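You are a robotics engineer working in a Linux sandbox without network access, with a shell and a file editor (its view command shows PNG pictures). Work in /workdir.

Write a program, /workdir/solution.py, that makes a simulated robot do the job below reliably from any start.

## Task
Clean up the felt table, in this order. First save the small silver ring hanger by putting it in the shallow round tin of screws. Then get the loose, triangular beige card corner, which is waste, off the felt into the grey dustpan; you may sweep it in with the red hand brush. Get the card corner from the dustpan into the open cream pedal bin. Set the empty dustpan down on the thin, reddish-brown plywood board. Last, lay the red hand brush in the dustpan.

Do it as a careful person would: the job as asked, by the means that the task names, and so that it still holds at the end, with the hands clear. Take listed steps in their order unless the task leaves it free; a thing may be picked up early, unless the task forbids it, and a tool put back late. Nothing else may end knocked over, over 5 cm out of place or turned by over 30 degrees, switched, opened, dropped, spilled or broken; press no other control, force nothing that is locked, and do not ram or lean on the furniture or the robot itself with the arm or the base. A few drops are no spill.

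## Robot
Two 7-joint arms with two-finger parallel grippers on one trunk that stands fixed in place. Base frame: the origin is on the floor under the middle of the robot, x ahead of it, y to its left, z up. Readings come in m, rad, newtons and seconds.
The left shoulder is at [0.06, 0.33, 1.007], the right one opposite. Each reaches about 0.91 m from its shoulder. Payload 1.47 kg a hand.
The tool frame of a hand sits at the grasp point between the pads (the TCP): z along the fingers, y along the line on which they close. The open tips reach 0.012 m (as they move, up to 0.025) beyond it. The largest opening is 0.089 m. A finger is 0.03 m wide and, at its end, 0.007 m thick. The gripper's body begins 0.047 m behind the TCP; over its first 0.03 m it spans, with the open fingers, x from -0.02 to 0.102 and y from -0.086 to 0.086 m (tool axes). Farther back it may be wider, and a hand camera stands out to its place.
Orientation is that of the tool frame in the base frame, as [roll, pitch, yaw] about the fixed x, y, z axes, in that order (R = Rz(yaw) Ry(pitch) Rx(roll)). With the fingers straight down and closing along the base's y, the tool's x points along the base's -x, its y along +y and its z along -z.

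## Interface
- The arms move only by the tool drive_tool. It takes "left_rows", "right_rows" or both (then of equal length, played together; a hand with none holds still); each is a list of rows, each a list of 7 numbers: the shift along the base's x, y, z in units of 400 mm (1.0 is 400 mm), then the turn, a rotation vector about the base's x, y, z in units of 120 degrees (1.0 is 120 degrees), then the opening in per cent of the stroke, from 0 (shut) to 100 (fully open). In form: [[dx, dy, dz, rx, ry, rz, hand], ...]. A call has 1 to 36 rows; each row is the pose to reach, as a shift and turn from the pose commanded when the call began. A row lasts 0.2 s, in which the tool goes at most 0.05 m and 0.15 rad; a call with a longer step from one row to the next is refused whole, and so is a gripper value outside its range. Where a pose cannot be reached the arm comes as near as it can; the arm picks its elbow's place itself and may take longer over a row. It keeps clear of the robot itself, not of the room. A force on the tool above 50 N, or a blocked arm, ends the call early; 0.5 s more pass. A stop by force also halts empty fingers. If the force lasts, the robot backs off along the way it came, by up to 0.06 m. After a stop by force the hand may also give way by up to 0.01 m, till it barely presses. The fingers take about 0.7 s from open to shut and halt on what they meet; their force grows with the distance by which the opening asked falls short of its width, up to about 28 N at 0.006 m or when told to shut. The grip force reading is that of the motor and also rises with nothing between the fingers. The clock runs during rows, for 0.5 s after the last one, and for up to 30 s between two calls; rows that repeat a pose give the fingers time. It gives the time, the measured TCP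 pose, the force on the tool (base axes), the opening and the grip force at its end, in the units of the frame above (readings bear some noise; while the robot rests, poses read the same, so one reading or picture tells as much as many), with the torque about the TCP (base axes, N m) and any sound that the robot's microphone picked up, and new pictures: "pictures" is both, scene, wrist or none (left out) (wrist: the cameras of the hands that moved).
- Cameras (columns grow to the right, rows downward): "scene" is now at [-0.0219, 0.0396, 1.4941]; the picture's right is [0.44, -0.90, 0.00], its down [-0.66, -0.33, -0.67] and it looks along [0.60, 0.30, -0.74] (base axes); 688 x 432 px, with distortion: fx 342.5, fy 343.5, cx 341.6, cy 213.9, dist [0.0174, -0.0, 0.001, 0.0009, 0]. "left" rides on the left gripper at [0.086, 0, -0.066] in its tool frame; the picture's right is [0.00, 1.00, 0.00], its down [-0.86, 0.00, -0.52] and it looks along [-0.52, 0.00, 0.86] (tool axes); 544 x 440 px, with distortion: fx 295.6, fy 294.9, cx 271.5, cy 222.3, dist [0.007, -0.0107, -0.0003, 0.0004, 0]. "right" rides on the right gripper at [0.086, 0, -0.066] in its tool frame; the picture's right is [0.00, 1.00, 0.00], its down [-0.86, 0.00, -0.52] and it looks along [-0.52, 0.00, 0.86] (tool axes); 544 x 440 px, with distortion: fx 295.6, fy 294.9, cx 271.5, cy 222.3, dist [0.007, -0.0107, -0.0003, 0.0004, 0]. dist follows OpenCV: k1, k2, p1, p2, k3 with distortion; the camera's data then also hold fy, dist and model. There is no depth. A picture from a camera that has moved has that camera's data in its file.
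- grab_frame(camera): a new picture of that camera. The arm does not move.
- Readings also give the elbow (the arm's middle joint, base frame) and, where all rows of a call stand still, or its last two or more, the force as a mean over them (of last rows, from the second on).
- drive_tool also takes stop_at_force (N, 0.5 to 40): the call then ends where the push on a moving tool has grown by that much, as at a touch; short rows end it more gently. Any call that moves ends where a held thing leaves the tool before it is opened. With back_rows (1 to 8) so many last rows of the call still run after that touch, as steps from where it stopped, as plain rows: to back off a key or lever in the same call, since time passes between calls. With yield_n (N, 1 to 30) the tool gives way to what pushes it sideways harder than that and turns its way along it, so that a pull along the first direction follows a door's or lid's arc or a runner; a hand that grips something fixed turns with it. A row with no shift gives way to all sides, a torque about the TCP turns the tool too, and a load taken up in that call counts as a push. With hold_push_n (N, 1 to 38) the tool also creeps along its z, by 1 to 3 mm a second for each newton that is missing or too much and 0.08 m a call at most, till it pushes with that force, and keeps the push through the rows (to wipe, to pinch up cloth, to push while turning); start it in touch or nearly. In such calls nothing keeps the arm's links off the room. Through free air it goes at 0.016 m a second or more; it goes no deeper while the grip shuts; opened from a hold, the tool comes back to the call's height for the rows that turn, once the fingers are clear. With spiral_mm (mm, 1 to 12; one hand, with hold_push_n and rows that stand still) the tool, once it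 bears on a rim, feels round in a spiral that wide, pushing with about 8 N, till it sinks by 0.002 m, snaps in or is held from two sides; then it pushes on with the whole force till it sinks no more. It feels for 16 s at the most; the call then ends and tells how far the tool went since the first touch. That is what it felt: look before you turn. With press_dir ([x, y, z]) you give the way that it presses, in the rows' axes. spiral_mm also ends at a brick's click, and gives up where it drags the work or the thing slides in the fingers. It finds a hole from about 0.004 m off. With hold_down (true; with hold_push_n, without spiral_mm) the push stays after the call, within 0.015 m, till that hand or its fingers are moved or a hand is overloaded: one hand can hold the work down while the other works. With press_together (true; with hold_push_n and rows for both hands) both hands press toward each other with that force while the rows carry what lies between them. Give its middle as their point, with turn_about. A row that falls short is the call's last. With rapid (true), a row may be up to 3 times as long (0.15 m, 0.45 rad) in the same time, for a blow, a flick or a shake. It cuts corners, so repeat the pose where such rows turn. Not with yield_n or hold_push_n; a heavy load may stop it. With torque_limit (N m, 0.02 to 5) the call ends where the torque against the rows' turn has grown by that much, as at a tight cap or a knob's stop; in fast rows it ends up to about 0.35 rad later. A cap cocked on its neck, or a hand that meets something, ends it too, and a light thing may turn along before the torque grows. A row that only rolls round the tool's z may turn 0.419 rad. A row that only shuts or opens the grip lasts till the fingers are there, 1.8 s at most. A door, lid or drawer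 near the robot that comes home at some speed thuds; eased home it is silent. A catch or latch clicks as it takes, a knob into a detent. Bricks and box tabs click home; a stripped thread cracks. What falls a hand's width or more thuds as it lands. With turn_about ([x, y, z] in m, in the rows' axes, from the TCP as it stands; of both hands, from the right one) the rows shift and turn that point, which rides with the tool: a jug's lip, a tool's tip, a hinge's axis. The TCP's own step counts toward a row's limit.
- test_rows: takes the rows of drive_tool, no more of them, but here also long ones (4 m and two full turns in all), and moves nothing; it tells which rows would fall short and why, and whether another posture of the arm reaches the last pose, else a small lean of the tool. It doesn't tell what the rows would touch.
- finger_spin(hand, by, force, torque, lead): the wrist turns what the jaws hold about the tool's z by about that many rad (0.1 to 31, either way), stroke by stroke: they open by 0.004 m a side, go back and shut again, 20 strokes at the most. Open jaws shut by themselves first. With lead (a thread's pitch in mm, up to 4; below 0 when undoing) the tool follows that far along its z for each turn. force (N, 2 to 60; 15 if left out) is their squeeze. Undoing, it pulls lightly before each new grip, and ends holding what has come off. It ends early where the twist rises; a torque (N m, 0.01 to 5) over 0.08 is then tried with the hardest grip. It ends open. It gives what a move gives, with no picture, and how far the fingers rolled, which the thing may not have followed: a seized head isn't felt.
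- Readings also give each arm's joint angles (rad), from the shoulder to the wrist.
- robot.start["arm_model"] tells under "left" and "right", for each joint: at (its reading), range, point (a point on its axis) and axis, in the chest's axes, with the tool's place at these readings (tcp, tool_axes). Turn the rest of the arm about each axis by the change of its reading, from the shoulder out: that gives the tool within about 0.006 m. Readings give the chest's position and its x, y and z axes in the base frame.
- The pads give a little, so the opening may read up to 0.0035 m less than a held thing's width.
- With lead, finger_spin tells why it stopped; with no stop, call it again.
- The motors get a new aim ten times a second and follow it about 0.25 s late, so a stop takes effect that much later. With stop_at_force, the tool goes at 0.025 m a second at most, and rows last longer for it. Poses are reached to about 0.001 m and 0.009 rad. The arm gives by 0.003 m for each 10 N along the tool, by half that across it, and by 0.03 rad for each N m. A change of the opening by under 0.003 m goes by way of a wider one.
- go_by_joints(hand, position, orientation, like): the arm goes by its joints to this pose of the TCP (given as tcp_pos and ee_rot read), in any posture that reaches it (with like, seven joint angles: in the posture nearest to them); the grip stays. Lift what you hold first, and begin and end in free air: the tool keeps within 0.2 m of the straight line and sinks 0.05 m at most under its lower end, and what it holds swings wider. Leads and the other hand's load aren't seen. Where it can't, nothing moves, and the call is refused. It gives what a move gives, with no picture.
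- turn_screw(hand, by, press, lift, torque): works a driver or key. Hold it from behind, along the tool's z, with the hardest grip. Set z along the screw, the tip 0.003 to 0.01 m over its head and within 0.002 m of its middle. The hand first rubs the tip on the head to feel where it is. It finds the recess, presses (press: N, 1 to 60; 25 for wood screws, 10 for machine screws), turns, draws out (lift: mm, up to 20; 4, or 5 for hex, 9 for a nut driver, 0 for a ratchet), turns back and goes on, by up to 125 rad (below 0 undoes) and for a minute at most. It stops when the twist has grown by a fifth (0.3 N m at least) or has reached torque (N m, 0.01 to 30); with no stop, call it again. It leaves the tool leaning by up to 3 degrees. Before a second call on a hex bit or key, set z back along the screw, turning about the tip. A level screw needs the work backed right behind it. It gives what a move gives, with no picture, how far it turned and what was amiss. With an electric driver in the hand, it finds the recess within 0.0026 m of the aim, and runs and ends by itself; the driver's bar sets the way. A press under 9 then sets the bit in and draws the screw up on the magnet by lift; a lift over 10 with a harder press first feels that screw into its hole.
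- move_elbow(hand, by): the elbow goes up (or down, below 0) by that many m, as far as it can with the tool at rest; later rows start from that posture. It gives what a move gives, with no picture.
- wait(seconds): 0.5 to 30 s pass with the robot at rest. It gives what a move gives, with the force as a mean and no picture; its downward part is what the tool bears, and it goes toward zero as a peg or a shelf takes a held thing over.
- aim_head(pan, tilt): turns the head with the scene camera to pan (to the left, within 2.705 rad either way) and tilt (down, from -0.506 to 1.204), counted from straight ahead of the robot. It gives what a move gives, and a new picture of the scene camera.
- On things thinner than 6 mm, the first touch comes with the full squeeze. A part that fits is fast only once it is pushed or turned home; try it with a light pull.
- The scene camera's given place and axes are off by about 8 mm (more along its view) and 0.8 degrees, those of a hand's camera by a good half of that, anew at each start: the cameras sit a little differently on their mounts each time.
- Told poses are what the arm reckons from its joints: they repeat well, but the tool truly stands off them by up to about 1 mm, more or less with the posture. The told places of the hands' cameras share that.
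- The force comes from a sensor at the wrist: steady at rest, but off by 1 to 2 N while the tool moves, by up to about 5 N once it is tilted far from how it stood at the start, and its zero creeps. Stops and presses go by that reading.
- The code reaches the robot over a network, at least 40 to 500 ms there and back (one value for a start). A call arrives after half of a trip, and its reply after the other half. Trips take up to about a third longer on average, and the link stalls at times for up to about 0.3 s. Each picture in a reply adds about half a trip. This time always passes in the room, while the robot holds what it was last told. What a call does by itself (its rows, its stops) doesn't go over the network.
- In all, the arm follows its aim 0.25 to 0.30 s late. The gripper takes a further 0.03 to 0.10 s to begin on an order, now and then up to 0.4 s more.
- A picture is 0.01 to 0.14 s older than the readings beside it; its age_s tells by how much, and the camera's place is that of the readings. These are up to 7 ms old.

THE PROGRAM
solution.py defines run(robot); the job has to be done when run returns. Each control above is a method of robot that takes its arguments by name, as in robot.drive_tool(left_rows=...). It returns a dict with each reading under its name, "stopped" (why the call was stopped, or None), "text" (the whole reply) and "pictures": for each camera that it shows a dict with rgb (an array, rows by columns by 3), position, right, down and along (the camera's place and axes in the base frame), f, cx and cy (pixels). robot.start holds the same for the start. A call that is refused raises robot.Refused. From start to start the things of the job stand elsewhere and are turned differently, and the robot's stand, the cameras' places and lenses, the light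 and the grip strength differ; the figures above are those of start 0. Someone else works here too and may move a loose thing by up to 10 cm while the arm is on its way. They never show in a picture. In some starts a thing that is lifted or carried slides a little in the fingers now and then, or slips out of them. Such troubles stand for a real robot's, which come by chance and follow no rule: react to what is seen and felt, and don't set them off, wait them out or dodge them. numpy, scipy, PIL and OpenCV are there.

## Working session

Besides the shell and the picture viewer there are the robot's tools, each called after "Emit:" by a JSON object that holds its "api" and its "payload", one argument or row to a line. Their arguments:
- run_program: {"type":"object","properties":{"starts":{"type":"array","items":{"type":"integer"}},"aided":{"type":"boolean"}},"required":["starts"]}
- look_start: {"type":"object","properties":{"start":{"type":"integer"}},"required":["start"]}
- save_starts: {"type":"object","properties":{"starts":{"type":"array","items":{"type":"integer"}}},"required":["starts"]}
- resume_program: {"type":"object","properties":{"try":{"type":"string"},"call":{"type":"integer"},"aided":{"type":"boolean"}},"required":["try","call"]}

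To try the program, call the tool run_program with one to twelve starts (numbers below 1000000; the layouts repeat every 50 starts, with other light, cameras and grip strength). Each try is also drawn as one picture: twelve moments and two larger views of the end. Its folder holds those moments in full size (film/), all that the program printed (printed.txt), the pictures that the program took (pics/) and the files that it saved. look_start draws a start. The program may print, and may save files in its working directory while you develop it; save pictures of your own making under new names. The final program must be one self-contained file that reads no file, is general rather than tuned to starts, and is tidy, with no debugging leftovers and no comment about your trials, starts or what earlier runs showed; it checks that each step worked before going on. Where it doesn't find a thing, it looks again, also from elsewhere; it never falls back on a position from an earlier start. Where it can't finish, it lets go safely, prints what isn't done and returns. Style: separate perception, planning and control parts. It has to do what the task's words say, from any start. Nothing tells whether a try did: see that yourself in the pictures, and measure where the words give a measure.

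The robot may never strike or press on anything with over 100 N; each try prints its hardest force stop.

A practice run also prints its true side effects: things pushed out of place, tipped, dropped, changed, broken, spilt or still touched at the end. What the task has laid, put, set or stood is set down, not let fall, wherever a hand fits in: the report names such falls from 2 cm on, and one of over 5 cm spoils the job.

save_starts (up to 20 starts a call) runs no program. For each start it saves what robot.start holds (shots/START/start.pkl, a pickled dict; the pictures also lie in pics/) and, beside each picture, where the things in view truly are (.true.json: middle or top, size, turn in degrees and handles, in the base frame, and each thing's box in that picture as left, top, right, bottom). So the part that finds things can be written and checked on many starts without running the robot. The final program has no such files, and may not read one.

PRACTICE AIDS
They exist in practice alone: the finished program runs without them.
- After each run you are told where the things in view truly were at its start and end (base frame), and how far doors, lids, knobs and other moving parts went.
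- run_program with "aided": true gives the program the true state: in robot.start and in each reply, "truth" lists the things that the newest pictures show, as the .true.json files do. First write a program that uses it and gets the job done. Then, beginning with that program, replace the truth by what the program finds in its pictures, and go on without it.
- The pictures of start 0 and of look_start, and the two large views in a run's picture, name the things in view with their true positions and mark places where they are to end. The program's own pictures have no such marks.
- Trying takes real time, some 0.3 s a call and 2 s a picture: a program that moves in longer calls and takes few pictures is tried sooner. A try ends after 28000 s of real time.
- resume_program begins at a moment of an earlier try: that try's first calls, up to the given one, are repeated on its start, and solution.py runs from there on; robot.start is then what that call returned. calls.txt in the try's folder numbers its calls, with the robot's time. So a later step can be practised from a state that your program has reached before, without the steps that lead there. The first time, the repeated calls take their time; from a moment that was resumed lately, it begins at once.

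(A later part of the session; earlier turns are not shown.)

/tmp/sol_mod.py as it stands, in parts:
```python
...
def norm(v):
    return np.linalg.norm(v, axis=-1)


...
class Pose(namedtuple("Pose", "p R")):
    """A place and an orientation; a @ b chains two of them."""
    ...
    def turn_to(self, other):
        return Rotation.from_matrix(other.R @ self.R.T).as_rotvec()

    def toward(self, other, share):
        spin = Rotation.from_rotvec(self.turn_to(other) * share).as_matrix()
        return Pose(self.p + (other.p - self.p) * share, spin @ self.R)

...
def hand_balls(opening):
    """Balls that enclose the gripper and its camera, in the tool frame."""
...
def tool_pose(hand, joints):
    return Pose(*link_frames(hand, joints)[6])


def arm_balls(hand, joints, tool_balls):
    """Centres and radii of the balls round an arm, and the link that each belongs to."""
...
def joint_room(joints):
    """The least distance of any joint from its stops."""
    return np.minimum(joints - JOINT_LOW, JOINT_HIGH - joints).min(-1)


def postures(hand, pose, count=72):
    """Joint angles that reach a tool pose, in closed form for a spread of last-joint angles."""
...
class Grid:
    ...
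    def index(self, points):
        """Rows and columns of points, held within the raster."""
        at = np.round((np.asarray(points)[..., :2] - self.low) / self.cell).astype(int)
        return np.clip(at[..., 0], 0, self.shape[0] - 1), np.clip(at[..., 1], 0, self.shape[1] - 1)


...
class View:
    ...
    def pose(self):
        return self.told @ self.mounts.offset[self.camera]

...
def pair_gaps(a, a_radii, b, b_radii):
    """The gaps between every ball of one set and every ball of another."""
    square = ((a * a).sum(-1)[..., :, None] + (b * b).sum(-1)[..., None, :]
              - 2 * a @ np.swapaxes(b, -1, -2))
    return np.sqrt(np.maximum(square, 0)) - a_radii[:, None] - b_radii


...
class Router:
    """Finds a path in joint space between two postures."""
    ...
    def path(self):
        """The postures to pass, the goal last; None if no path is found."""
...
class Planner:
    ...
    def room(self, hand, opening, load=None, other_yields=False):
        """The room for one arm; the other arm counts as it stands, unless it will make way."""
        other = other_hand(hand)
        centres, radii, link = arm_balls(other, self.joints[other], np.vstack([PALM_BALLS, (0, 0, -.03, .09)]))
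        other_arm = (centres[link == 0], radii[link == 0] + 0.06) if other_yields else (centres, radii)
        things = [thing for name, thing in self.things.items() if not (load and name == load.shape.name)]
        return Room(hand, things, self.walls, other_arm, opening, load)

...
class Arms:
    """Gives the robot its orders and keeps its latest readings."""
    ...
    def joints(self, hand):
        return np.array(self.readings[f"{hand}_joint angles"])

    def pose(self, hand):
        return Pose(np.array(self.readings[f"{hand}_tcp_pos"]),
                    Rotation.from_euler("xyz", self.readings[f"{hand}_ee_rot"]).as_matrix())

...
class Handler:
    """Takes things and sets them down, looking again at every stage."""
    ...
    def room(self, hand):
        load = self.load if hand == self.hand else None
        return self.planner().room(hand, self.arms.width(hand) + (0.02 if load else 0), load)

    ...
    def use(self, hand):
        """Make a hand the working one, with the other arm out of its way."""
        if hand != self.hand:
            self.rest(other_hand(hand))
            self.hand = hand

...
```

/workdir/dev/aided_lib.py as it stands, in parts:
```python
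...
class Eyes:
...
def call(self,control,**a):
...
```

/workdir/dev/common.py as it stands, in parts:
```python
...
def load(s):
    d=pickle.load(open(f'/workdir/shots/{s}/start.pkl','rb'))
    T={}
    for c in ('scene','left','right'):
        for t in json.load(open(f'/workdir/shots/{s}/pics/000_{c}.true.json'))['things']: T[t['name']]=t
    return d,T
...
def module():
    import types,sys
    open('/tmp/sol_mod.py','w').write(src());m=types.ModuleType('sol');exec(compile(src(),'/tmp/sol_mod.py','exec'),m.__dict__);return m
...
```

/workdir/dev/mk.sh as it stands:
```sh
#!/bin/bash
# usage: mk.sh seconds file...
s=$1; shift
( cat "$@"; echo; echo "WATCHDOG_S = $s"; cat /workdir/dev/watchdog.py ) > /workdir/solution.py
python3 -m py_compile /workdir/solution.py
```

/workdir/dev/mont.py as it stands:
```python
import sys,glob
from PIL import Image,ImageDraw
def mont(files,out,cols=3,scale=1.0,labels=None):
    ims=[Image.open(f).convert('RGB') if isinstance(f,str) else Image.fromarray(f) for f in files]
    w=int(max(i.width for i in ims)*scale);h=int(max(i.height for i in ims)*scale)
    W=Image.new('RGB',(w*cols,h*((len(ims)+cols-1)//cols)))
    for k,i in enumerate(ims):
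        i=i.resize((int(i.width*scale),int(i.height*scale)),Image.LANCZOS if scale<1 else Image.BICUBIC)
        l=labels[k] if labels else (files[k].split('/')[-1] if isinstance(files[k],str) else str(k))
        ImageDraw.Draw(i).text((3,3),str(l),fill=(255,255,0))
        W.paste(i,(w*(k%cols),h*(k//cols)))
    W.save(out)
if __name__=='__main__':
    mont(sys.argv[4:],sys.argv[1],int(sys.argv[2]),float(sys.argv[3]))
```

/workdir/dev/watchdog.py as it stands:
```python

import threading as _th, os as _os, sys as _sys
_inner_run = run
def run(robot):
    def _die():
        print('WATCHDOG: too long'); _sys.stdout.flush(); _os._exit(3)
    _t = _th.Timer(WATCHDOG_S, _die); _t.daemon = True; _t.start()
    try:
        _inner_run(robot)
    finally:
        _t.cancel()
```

View /workdir/start0/pics/000_scene.png

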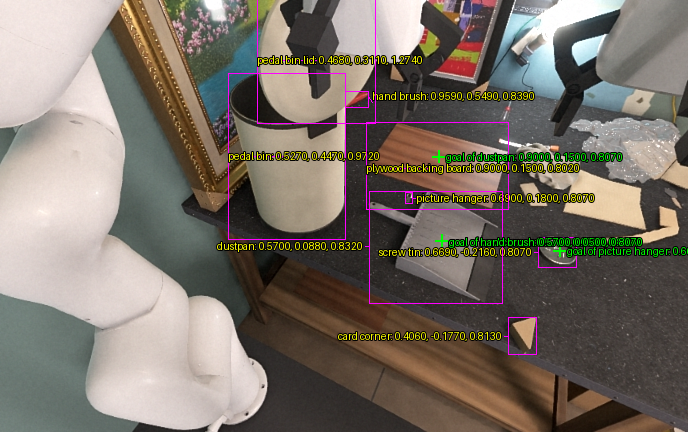

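```bash
cd /workdir && cat > dev/tanom.py <<'EOF'
import sys,time; sys.path.insert(0,'/workdir/dev')
from common import *
S=module();np.set_printoptions(precision=2,suppress=True,linewidth=220)
from scipy.spatial.transform import Rotation
rows=[]
for r in ('011_start4','011_start14'):
    L,qr=pickle.load(open(f'runs/{r}/log.pkl','rb'))
    for k,(a,q,b,t,ok) in enumerate(L):
        Pa,Pq,Pb=(S.tool_pose('left',x) for x in (a,q,b))
        d=b-q
        rows.append((r,k+1,a,q,b,t,ok,abs(d).max(),Pq))
for r,k,a,q,b,t,ok,e,P in rows:
    if e>0.3 or not ok:
        Pb=S.tool_pose('left',b)
        print(r,k,ok,'t%.1f'%t,'\n  from',a,'\n  like',q,'\n  got ',b,'tcp',P.p,'z',P.R[:,2],'perr %.3f %.3f'%(S.norm(Pb.p-P.p),S.norm(Pb.turn_to(P))), 'nsol',len(S.postures('left',P)))
E=np.array([r[7] for r in rows if r[6]]);print(np.percentile(E,[50,75,90,95,99]))
EOF
OMP_NUM_THREADS=1 timeout 100 python3 dev/tanom.py
```

```text
011_start4 1 True t5.8 
  from [ 0.93 -0.41 -0.17  1.24 -0.09  2.3  -2.42] 
  like [ 1.47 -0.46 -0.55  1.7   1.06  0.84 -1.46] 
  got  [ 0.39  0.41  0.07  0.5  -1.81 -1.34  2.  ] tcp [ 0.32 -0.07  1.47] z [-0.13 -0.99 -0.02] perr 0.001 0.005 nsol 57
011_start4 8 True t2.6 
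  from [-0.58 -0.26 -0.31  0.35  0.69  1.1  -0.28] 
  like [-0.09  0.01 -0.44  0.45  0.56  1.59  0.63] 
  got  [-0.41 -0.   -0.11  0.46  0.54  1.58  0.63] tcp [0.43 0.39 1.61] z [ 0.92 -0.08 -0.39] perr 0.001 0.005 nsol 8
011_start4 9 True t2.6 
  from [-0.41 -0.   -0.11  0.46  0.54  1.58  0.63] 
  like [ 0.34  0.1   0.04  1.24 -0.84  0.44 -0.43] 
  got  [-0.44  0.15  0.96  1.22 -1.07  0.53 -0.34] tcp [0.67 0.11 1.48] z [ 1.   -0.06 -0.07] perr 0.001 0.002 nsol 48
011_start4 41 True t1.8 
  from [ 0.25 -0.23 -0.35  0.5   1.03  0.95  1.2 ] 
  like [ 1.02  0.04 -0.54  1.27  1.89  0.91  1.54] 
  got  [ 0.66  0.04 -0.16  1.27  1.88  0.89  1.53] tcp [ 0.49 -0.07  1.56] z [ 0.12 -0.92  0.38] perr 0.001 0.007 nsol 54
011_start4 44 False t0.0 
  from [ 0.89  0.39 -1.28  0.58  0.84  2.34  0.41] 
  like [ 2.05  0.18 -1.24  1.26  0.79  0.78  0.03] 
  got  [ 0.89  0.39 -1.28  0.58  0.84  2.34  0.41] tcp [ 0.38 -0.23  1.41] z [ 0.24 -0.89 -0.38] perr 0.390 1.255 nsol 36
011_start4 45 True t2.3 
  from [ 0.89  0.39 -1.28  0.58  0.84  2.34  0.41] 
  like [-0.33  0.34 -0.28  0.37  1.5   2.78  0.65] 
  got  [-0.22  0.35 -0.64  0.37  1.76  2.84  0.66] tcp [0.32 0.27 1.4 ] z [-0.32 -0.56 -0.77] perr 0.001 0.004 nsol 21
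011_start4 48 False t0.0 
  from [-0.19  0.43  0.86  0.47 -0.03  1.74 -0.03] 
  like [0.31 0.76 1.41 0.68 0.56 1.27 0.6 ] 
  got  [-0.19  0.43  0.86  0.47 -0.03  1.74 -0.03] tcp [ 0.29 -0.22  1.48] z [-0.71 -0.7   0.06] perr 0.458 1.550 nsol 22
011_start4 49 False t0.0 
  from [-0.19  0.43  0.86  0.47 -0.03  1.74 -0.03] 
  like [ 0.71  0.71  1.2   0.39  0.51 -0.17 -0.19] 
  got  [-0.19  0.43  0.86  0.47 -0.03  1.74 -0.03] tcp [ 0.5  -0.16  1.62] z [ 0.44 -0.64  0.62] perr 0.377 1.737 nsol 39
011_start4 70 True t2.5 
  from [ 1.3  -0.59 -0.5   1.05  0.13  1.71  0.72] 
  like [ 0.61 -0.99  0.24  1.67 -0.15  1.14  0.44] 
  got  [ 2.06 -0.72  0.18  1.57 -1.35  1.84  1.04] tcp [0.15 0.14 1.53] z [ 0.83 -0.52 -0.22] perr 0.001 0.004 nsol 34
011_start14 1 True t6.1 
  from [ 1.04 -0.52 -0.18  1.3  -0.13  2.35 -2.35] 
  like [ 1.47 -0.46 -0.55  1.7   1.06  0.84 -1.46] 
  got  [ 0.37  0.42  0.13  0.49 -1.86 -1.33  2.01] tcp [ 0.32 -0.07  1.47] z [-0.13 -0.99 -0.02] perr 0.001 0.001 nsol 57
011_start14 9 True t2.6 
  from [-1.26 -0.21  1.84  1.17  0.64  0.58  1.02] 
  like [-0.79 -0.85  0.73  1.73 -0.    0.07  0.62] 
  got  [-0.6  -0.74  0.64  1.68 -0.71  0.13  1.17] tcp [0.42 0.07 1.6 ] z [ 0.91 -0.    0.4 ] perr 0.001 0.004 nsol 111
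011_start14 15 True t2.9 
  from [-0.09  0.12  0.44  1.18 -0.9  -0.32 -1.7 ] 
  like [-0.72 -0.01  0.91  1.73 -1.73  0.26  0.05] 
  got  [-0.38 -0.01  0.58  1.74 -1.73  0.27  0.05] tcp [0.7  0.19 1.28] z [ 0.99  0.07 -0.11] perr 0.002 0.003 nsol 177
011_start14 19 True t5.3 
  from [ 0.37  0.45  1.03  1.3  -1.6   0.49  0.84] 
  like [ 0.2   1.34  1.27  0.59 -1.66 -0.35  0.09] 
  got  [0.05 0.85 0.98 1.03 2.27 0.37 2.93] tcp [ 0.73 -0.15  1.25] z [ 0.57 -0.75  0.34] perr 0.002 0.005 nsol 92
011_start14 31 False t0.0 
  from [ 0.4  -0.04 -0.08  1.3   1.84  2.47  1.53] 
  like [ 0.07  0.59  1.38  2.12  2.15  2.11 -0.48] 
  got  [ 0.4  -0.04 -0.08  1.3   1.84  2.47  1.53] tcp [ 0.1  -0.11  1.35] z [-0.24  0.07  0.97] perr 0.243 1.704 nsol 34
011_start14 32 False t0.0 
  from [ 0.4  -0.04 -0.08  1.3   1.84  2.47  1.53] 
  like [ 0.1   0.41 -0.05  1.64  2.18  2.78  0.45] 
  got  [ 0.4  -0.04 -0.08  1.3   1.84  2.47  1.53] tcp [0.42 0.17 1.34] z [-0.75 -0.26  0.6 ] perr 0.302 1.264 nsol 33
011_start14 76 True t2.0 
  from [ 1.37  0.26 -1.13  1.37  1.27  0.97  1.26] 
  like [ 1.71  0.97 -0.9   0.95  0.97  0.2   1.59] 
  got  [ 1.6   0.87 -0.65  1.    0.51  0.1   1.84] tcp [ 0.35 -0.47  1.18] z [ 0.47 -0.84 -0.27] perr 0.002 0.003 nsol 55
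011_start14 85 True t2.1 
  from [ 0.86 -0.01 -0.19  0.76  2.06  0.55  0.15] 
  like [ 1.22 -0.02 -1.17  1.31  1.24  1.45 -0.27] 
  got  [ 0.48 -0.01 -0.46  1.31  1.26  1.47 -0.28] tcp [0.53 0.09 1.43] z [ 0.15 -0.95 -0.26] perr 0.001 0.001 nsol 46
011_start14 93 True t2.2 
  from [ 0.76 -0.   -0.7   0.68  0.23  0.01 -0.4 ] 
  like [ 1.5  -0.34 -0.13  0.33 -0.1   0.83  0.6 ] 
  got  [ 1.31 -0.34 -0.32  0.34  0.33  0.84  0.52] tcp [0.11 0.34 1.86] z [ 0.24 -0.69  0.68] perr 0.001 0.003 nsol 5
011_start14 109 False t0.0 
  from [ 0.5  -0.2   0.49  1.43  0.17  1.76 -1.66] 
  like [ 0.57  0.11  0.47  1.67 -1.74  1.78 -0.9 ] 
  got  [ 0.5  -0.2   0.49  1.43  0.17  1.76 -1.66] tcp [0.53 0.07 1.33] z [0.75 0.64 0.16] perr 0.324 1.881 nsol 44
[0.04 0.07 0.17 0.34 3.16]
```

```bash
cd /workdir && grep -n -i "refus" runs/011_start4/calls.txt | head; sed -n 1,8p runs/011_start4/calls.txt | cut -c1-400; cat > dev/tanom2.py <<'EOF'
import sys,time; sys.path.insert(0,'/workdir/dev')
from common import *
S=module();np.set_printoptions(precision=2,suppress=True,linewidth=220)
from scipy.spatial.transform import Rotation
rows=[]
for r in ('011_start4','011_start14'):
    L,qr=pickle.load(open(f'runs/{r}/log.pkl','rb'));print(qr,S.tool_pose('right',qr).p)
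    oc,orad,_=S.arm_balls('right',qr,S.hand_balls(0.089))
    for k,(a,q,b,t,ok) in enumerate(L):
        way=np.linspace(a,q,30);c,rad,link=S.arm_balls('left',way,S.hand_balls(0.089));T=S.tool_pose('left',way)
        d=b-q
        if abs(q[1])<0.2: d[0]=d[2]=(d[0]+d[2])
        if abs(q[5])<0.2: pass
        bad=0 if ok and abs(d).max()<0.3 else 1 if ok else 2
        chord=np.linspace(T.p[0],T.p[-1],30)
        own=S.pair_gaps(c[:,link>=5],rad[link>=5],c[:,link<=2],rad[link<=2]).min()
        own2=S.pair_gaps(c[:,link==6],rad[link==6],c[:,(link==3)|(link==4)],rad[(link==3)|(link==4)]).min()
        R0,R1=T.R[0],T.R[-1];sl=np.array([S.Pose(T.p[0],R0).toward(S.Pose(T.p[-1],R1),u).R for u in np.linspace(0,1,30)])
        dev=Rotation.from_matrix(sl@np.swapaxes(T.R,1,2)).magnitude().max()
        f=dict(other=S.pair_gaps(c,rad,oc,orad).min(),head=(S.norm(c-S.HEAD)-rad).min(),mast=(S.norm((c-S.HEAD)[:,link>1][...,:2])-rad[link>1]).min(),chord=-S.norm(T.p-chord).max(),sink=T.p[:,2].min()-min(T.p[0,2],T.p[-1,2]),
            own=own,own2=own2,down=-T.R[-1,2,2],room=S.joint_room(q),dev=-dev,length=-abs(q-a).max(),ymin=T.p[:,1].min(),q4=q[3],pitch=-abs(T.R[-1,2,0]),zmax=-T.p[:,2].max())
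        rows.append((r[-2:],k+1,bad,f))
keys=list(rows[0][3]);F=np.array([[r[3][k] for k in keys] for r in rows]);B=np.array([r[2] for r in rows])
print(' '*12,' '.join('%7s'%k for k in keys))
print('good min    ',' '.join('%7.3f'%v for v in F[B==0].min(0)))
print('good 10%    ',' '.join('%7.3f'%v for v in np.percentile(F[B==0],10,axis=0)))
print('good 50%    ',' '.join('%7.3f'%v for v in np.percentile(F[B==0],50,axis=0)))
for r,f in zip(rows,F):
    if r[2]: print('%3s %4d %d  '%r[:3],' '.join('%7.3f'%v for v in f))
print((F[:,keys.index('down')]>0.5).sum())
EOF
OMP_NUM_THREADS=1 timeout 100 python3 dev/tanom2.py
```

```text
1 2.6 s go_by_joints
2 8.4 s go_by_joints
3 10.8 s go_by_joints
4 14.5 s go_by_joints
5 16.8 s go_by_joints
6 18.4 s go_by_joints
7 21.0 s go_by_joints
8 22.6 s go_by_joints
[-1.64 -0.51  0.35  1.62  0.19  2.    1.32] [ 0.21 -0.57  1.25]
[ 0.92 -0.99 -0.55  1.52 -0.71  2.4  -2.11] [ 0.21 -0.57  1.25]
               other    head    mast   chord    sink     own    own2    down    room     dev  length    ymin      q4   pitch    zmax
good min       0.052   0.178   0.111  -0.163  -0.031   0.104   0.017  -0.995   0.250  -3.058  -2.325  -0.469   0.221  -0.999  -1.907
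good 10%       0.150   0.223   0.179  -0.122  -0.001   0.181   0.040  -0.511   0.619  -0.274  -1.706  -0.218   0.716  -0.924  -1.774
good 50%       0.313   0.323   0.252  -0.057   0.000   0.250   0.040   0.167   1.106  -0.111  -1.005  -0.010   1.441  -0.579  -1.478
 t4    1 1     0.211   0.262   0.251  -0.071  -0.000   0.162   0.040   0.017   1.459  -0.373  -1.464  -0.065   1.700  -0.966  -1.475
 t4   44 2     0.163   0.271   0.228  -0.062   0.000   0.191   0.040   0.381   1.009  -0.114  -1.562  -0.229   1.262  -0.721  -1.412
 t4   45 1     0.346   0.357   0.289  -0.033  -0.000   0.102   0.024   0.766   0.323  -0.109  -1.225   0.146   0.367  -0.266  -1.401
 t4   48 2     0.121   0.432   0.340  -0.070  -0.001   0.252   0.040  -0.055   0.728  -0.203  -0.630  -0.220   0.676  -0.073  -1.476
 t4   49 2     0.223   0.384   0.260  -0.127   0.000   0.252   0.040  -0.623   0.445  -0.468  -1.911  -0.157   0.393  -0.186  -1.648
 t4   70 1     0.339   0.182   0.182  -0.036   0.000   0.253   0.040   0.223   1.034  -0.106  -0.741   0.136   1.668  -0.965  -1.547
 14    1 1     0.423   0.249   0.238  -0.075  -0.000   0.159   0.040   0.017   1.459  -0.360  -1.513  -0.065   1.700  -0.966  -1.475
 14    9 1     0.371   0.219   0.106  -0.118  -0.038   0.252   0.040  -0.405   1.171  -0.064  -1.118  -0.136   1.726  -0.914  -1.600
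 14   19 1     0.164   0.361   0.299  -0.080   0.000   0.227   0.040  -0.336   0.641  -0.182  -0.886  -0.333   0.589  -0.863  -1.337
 14   31 2     0.135   0.271   0.176  -0.089  -0.002   0.178   0.040  -0.968   0.904  -0.360  -2.010  -0.117   2.123  -0.085  -1.490
 14   32 2     0.414   0.277   0.275  -0.026   0.000   0.147   0.024  -0.600   0.330  -0.140  -1.082   0.077   1.636  -0.057  -1.490
 14   76 1     0.099   0.318   0.104  -0.060   0.000   0.251   0.040   0.273   1.005  -0.131  -0.776  -0.468   0.953  -0.271  -1.323
 14   93 1     0.433   0.350   0.309  -0.076   0.000   0.253   0.040  -0.678   0.377  -0.092  -1.005   0.264   0.325  -0.579  -1.882
 14  109 2     0.316   0.239   0.231  -0.101  -0.036   0.250   0.040  -0.155   1.314  -0.301  -1.906  -0.045   1.669  -0.866  -1.329
61
```

```bash
cd /workdir && python3 - <<'EOF'
import pickle,numpy as np
seg=[]
for r,ks in (('011_start4',(1,9,44,45,48,49,70)),('011_start14',(9,19,31,32,76,93,109))):
    L,qr=pickle.load(open(f'runs/{r}/log.pkl','rb'))
    for k in ks: seg.append((np.round(L[k-1][0],3).tolist(),np.round(L[k-1][1],3).tolist()))
open('dev/exp8.py','w').write('''
import pickle
SEG=%r
def run(robot):
    Arms.call=_call
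    arms=Arms(robot);eyes=Eyes(arms);H=Handler(arms,eyes);h='left';log=[];H.use(h);rng=np.random.default_rng(0)
    def go(q):
        a=arms.joints(h);t=arms.readings['time'];pose=tool_pose(h,q);txt=''
        try:
            r=arms.call("go_by_joints", hand=h, position=pose.p.tolist(), like=q.tolist(),orientation=Rotation.from_matrix(pose.R).as_euler("xyz").tolist());ok=True;txt=r['text']
        except robot.Refused as e: ok=False;txt=str(e)
        log.append((a,q,arms.joints(h),arms.readings['time']-t,ok,txt));pickle.dump((log,arms.joints('right')),open('log.pkl','wb'))
        d=arms.joints(h)-q
        if abs(d).max()>.25: print(' ',len(log),ok,'%%.1f'%%log[-1][3],q.round(2),d.round(2),txt[:150] if not ok else '',flush=True)
    def steps(q):
        a=arms.joints(h);n=int(abs(q-a).max()/0.4)+1
        for k in range(1,n+1): go(a+(q-a)*k/n)
    for a,q in SEG:
        a,q=np.array(a),np.array(q)
        path=Router(H.room(h),arms.joints(h),a,.03,rng).path()
        if path is None: print('no path');continue
        for node in path: steps(node)
        print('seg',q.round(2));steps(q)
'''%seg)
EOF
dev/mk.sh 900 dev/src/{00_head,10_arm,20_things,50_plan,55_goals,60_control}.py dev/aided_lib.py dev/exp8.py
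```

```text
(no output)
```

Emit:
{"api": "run_program", "payload": {
  "starts": [4],
  "aided": true
}}

```text
start 4: the program ran to its end; ended at 175 s after 128 calls; force stops 0; side effects: none; picture: runs/012_start4/film.png
truly, at the start (base frame, m): picture hanger middle [0.489, 0.28, 0.807], turned 0.0 degrees; screw tin middle [0.564, -0.029, 0.807], turned -84.0 degrees; card corner middle [0.364, -0.362, 0.813], turned -99.0 degrees; dustpan middle [0.37, 0.188, 0.832], turned -90.0 degrees; pedal bin middle [0.35, 0.583, 0.972], turned -102.0 degrees; plywood backing board middle [0.775, 0.266, 0.802], turned -6.0 degrees; hand brush middle [0.69, 0.554, 0.839], turned -10.0 degrees; pedal bin lid middle [0.495, 0.554, 1.274], turned to 94.0 degrees (shut 0.0, open 94.0)
truly, at the end (base frame, m): picture hanger middle [0.489, 0.28, 0.807], turned 0.0 degrees; screw tin middle [0.564, -0.029, 0.807], turned -84.0 degrees; card corner middle [0.364, -0.362, 0.813], turned -99.0 degrees; dustpan middle [0.37, 0.188, 0.832], turned -90.0 degrees; pedal bin middle [0.35, 0.583, 0.972], turned -102.0 degrees; plywood backing board middle [0.775, 0.266, 0.802], turned -6.0 degrees; hand brush middle [0.69, 0.554, 0.839], turned -10.0 degrees
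truly, parts that move: pedal bin lid turns from 0 (shut) to 94 (open) degrees: 94 at the start, 94 to 94 on the way, 94 at the end; stapler handle turns from 0 (shut) to 8 (open) degrees: -0 at the start, -0 to -0 on the way, -0 at the end
seg [ 1.47 -0.46 -0.55  1.7   1.06  0.84 -1.46]
  11 True 1.5 [-0.41 -0.   -0.11  0.46  0.54  1.58  0.63] [ 0.37  0.   -0.37  0.    0.   -0.   -0.  ] 
seg [ 0.34  0.1   0.04  1.24 -0.84  0.44 -0.43]
seg [ 2.04  0.18 -1.24  1.26  0.79  0.78  0.03]
seg [-0.33  0.34 -0.28  0.37  1.5   2.78  0.65]
  32 True 1.5 [-0.02  0.35 -0.54  0.42  1.34  2.67  0.59] [ 0.08  0.02 -0.27 -0.    0.18  0.04 -0.01] 
  33 True 1.3 [-0.33  0.34 -0.28  0.37  1.5   2.78  0.65] [ 0.11  0.02 -0.38  0.    0.27  0.06  0.01] 
  34 True 1.3 [-0.22  0.37 -0.35  0.39  1.41  2.62  0.52] [ 0.11  0.02 -0.37  0.01  0.26  0.06 -0.01] 
  35 True 1.6 [-0.21  0.38 -0.05  0.41  1.05  2.4   0.38] [ 0.23  0.04 -0.75 -0.01  0.51  0.12 -0.04] 
  36 True 2.1 [-0.21  0.4   0.25  0.43  0.69  2.18  0.24] [ 0.35  0.05 -1.11 -0.02  0.73  0.16 -0.09] 
  37 True 2.6 [-0.2   0.42  0.56  0.45  0.33  1.96  0.11] [ 0.44  0.04 -1.34 -0.06  0.88  0.16 -0.14] 
  38 True 2.9 [-0.19  0.43  0.86  0.47 -0.03  1.74 -0.03] [ 0.4  -0.03 -1.11 -0.05  0.71  0.08 -0.15] 
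seg [0.32 0.76 1.41 0.68 0.56 1.27 0.6 ]
seg [ 0.72  0.71  1.2   0.39  0.51 -0.17 -0.19]
seg [ 0.61 -0.99  0.24  1.67 -0.15  1.14  0.44]
seg [-0.79 -0.85  0.72  1.73 -0.    0.07  0.62]
seg [ 0.2   1.34  1.27  0.59 -1.66 -0.35  0.09]
seg [ 0.07  0.59  1.38  2.12  2.15  2.11 -0.48]
  91 False 0.0 [ 0.1   0.48  1.16  1.99  2.1   2.17 -0.14] [ 0.02 -0.1  -0.2  -0.14 -0.06  0.05  0.33] it found no way there; nothing moved
  92 False 0.0 [ 0.07  0.59  1.38  2.12  2.15  2.11 -0.48] [ 0.05 -0.2  -0.42 -0.27 -0.11  0.11  0.67] it found no way there; nothing moved
  96 True 1.4 [ 0.4  -0.04 -0.08  1.3   1.84  2.47  1.53] [-0.38 -0.    0.36  0.    0.03  0.01  0.01] 
seg [ 0.1   0.41 -0.05  1.64  2.18  2.78  0.45]
seg [ 1.71  0.97 -0.9   0.95  0.97  0.2   1.59]
  107 False 0.0 [ 1.71  0.97 -0.9   0.95  0.97  0.2   1.59] [-0.21 -0.38 -0.03  0.21  0.1   0.36 -0.15] it found no way there; nothing moved
seg [ 1.5  -0.34 -0.13  0.32 -0.1   0.84  0.6 ]
  115 True 1.4 [ 1.5  -0.34 -0.13  0.32 -0.1   0.84  0.6 ] [-0.17 -0.01 -0.15  0.03  0.35 -0.01 -0.07] 
seg [ 0.57  0.11  0.47  1.67 -1.74  1.78 -0.9 ]
```

```bash
cd /workdir && python3 dev/mont.py view/a.png 2 1.0 shots/{3,9,14,22,27,33}/pics/000_scene.png; ls runs/009_start1/pics | head -60; ls runs/004_start1/pics runs/008_start13/pics | tr '\n' ' '
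```

```text
000_left.json
000_left.png
000_right.json
000_right.png
000_scene.json
000_scene.png
006_left.json
006_left.png
008_left.json
008_left.png
013_left.json
013_left.png
016_left.json
016_left.png
018_left.json
018_left.png
023_left.json
023_left.png
027_left.json
027_left.png
029_left.json
029_left.png
034_left.json
034_left.png
036_left.json
036_left.png
039_left.json
039_left.png
044_left.json
044_left.png
047_left.json
047_left.png
050_left.json
050_left.png
055_left.json
055_left.png
060_left.json
060_left.png
063_left.json
063_left.png
068_left.json
068_left.png
073_left.json
073_left.png
075_left.json
075_left.png
080_left.json
080_left.png
083_left.json
083_left.png
086_left.json
086_left.png
089_left.json
089_left.png
094_left.json
094_left.png
097_left.json
097_left.png
099_left.json
099_left.png
runs/004_start1/pics: 000_left.json 000_left.png 000_right.json 000_right.png 000_scene.json 000_scene.png 002_right.json 002_right.png 004_right.json 004_right.png 007_right.json 007_right.png 010_right.json 010_right.png 012_right.json 012_right.png 015_right.json 015_right.png 016_scene.json 016_scene.png 019_left.json 019_left.png 022_left.json 022_left.png 024_left.json 024_left.png 027_left.json 027_left.png 029_left.json 029_left.png 032_left.json 032_left.png 033_scene.json 033_scene.png  runs/008_start13/pics: 000_left.json 000_left.png 000_right.json 000_right.png 000_scene.json 000_scene.png 024_left.json 024_left.png 028_left.json 028_left.png 029_right.json 029_right.png 031_left.json 031_left.png 032_right.json 032_right.png 035_left.json 035_left.png 036_right.json 036_right.png 039_left.json 039_left.png 043_left.json 043_left.png 045_left.json 045_left.png 047_left.json 047_left.png 049_scene.json 049_scene.png 
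```

View /workdir/view/a.png

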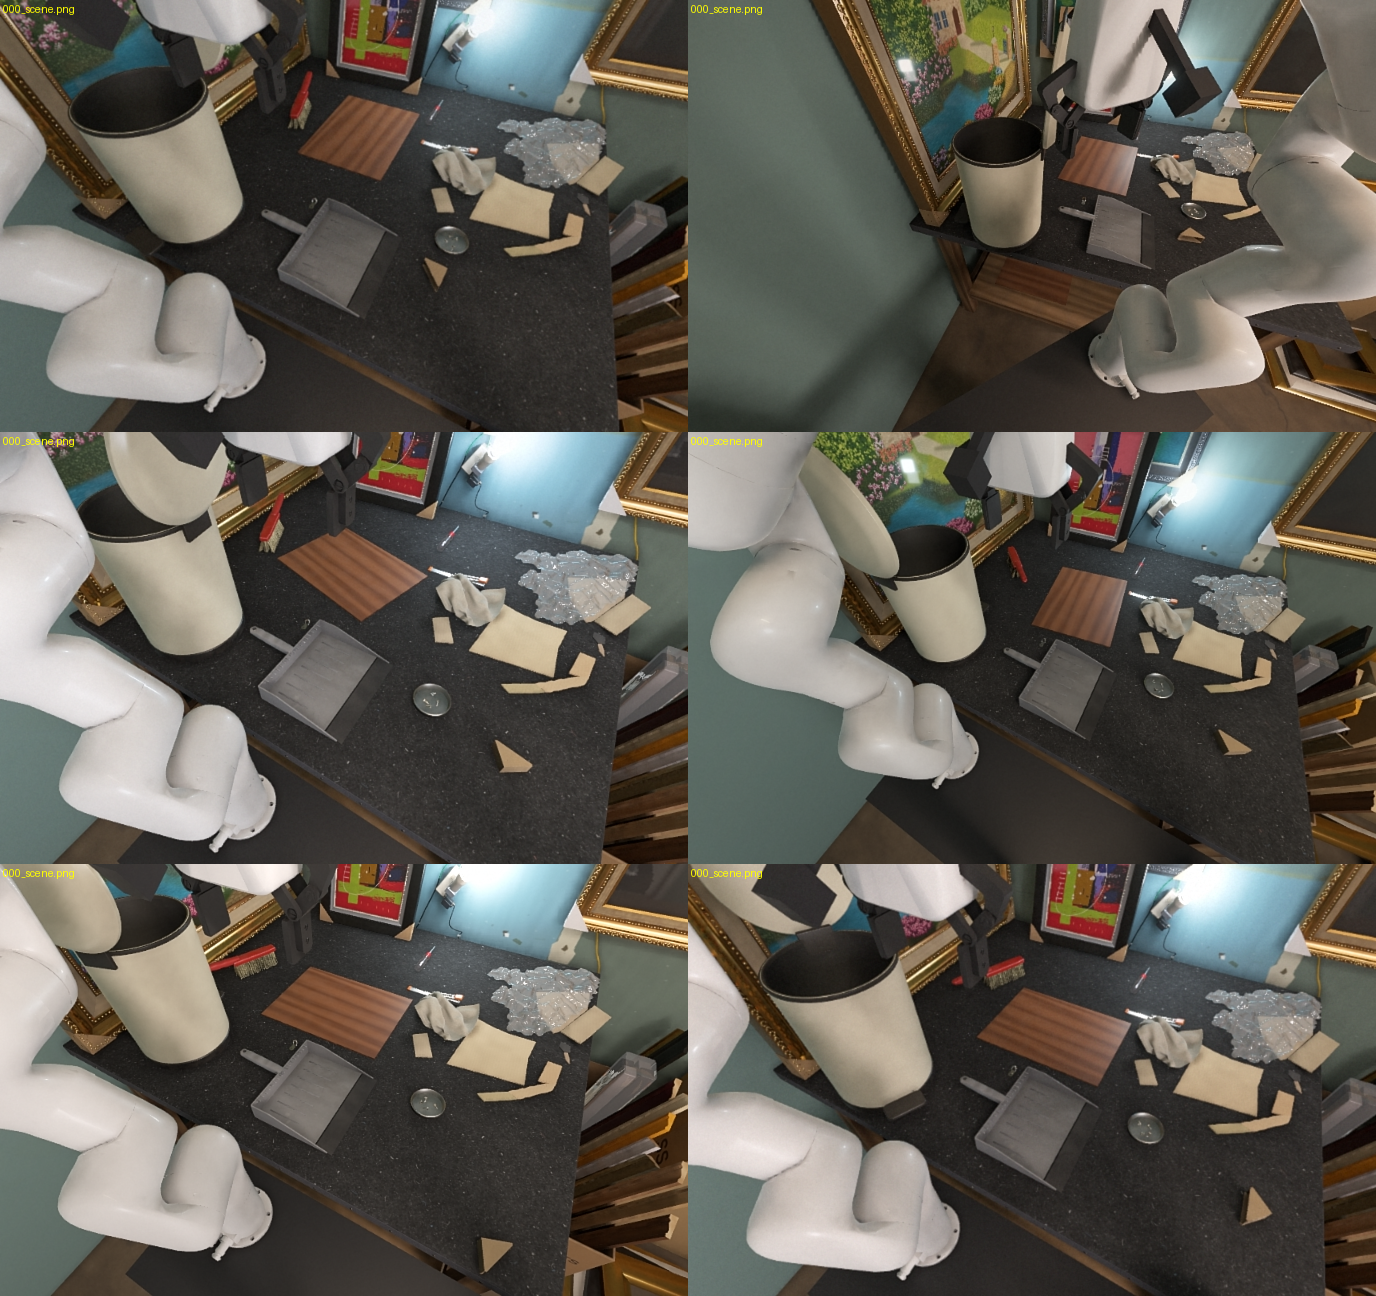

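```bash
cd /workdir && python3 dev/mont.py view/a.png 4 0.7 runs/009_start1/pics/{000_left,000_right,006_left,008_left,013_left,016_left,018_left,023_left,027_left,029_left,034_left,036_left}.png;python3 dev/mont.py view/b.png 4 0.7 runs/009_start1/pics/0{44,50,55,60,63,68,73,83,86,89,94,99}_left.png
```

```text
(no output)
```

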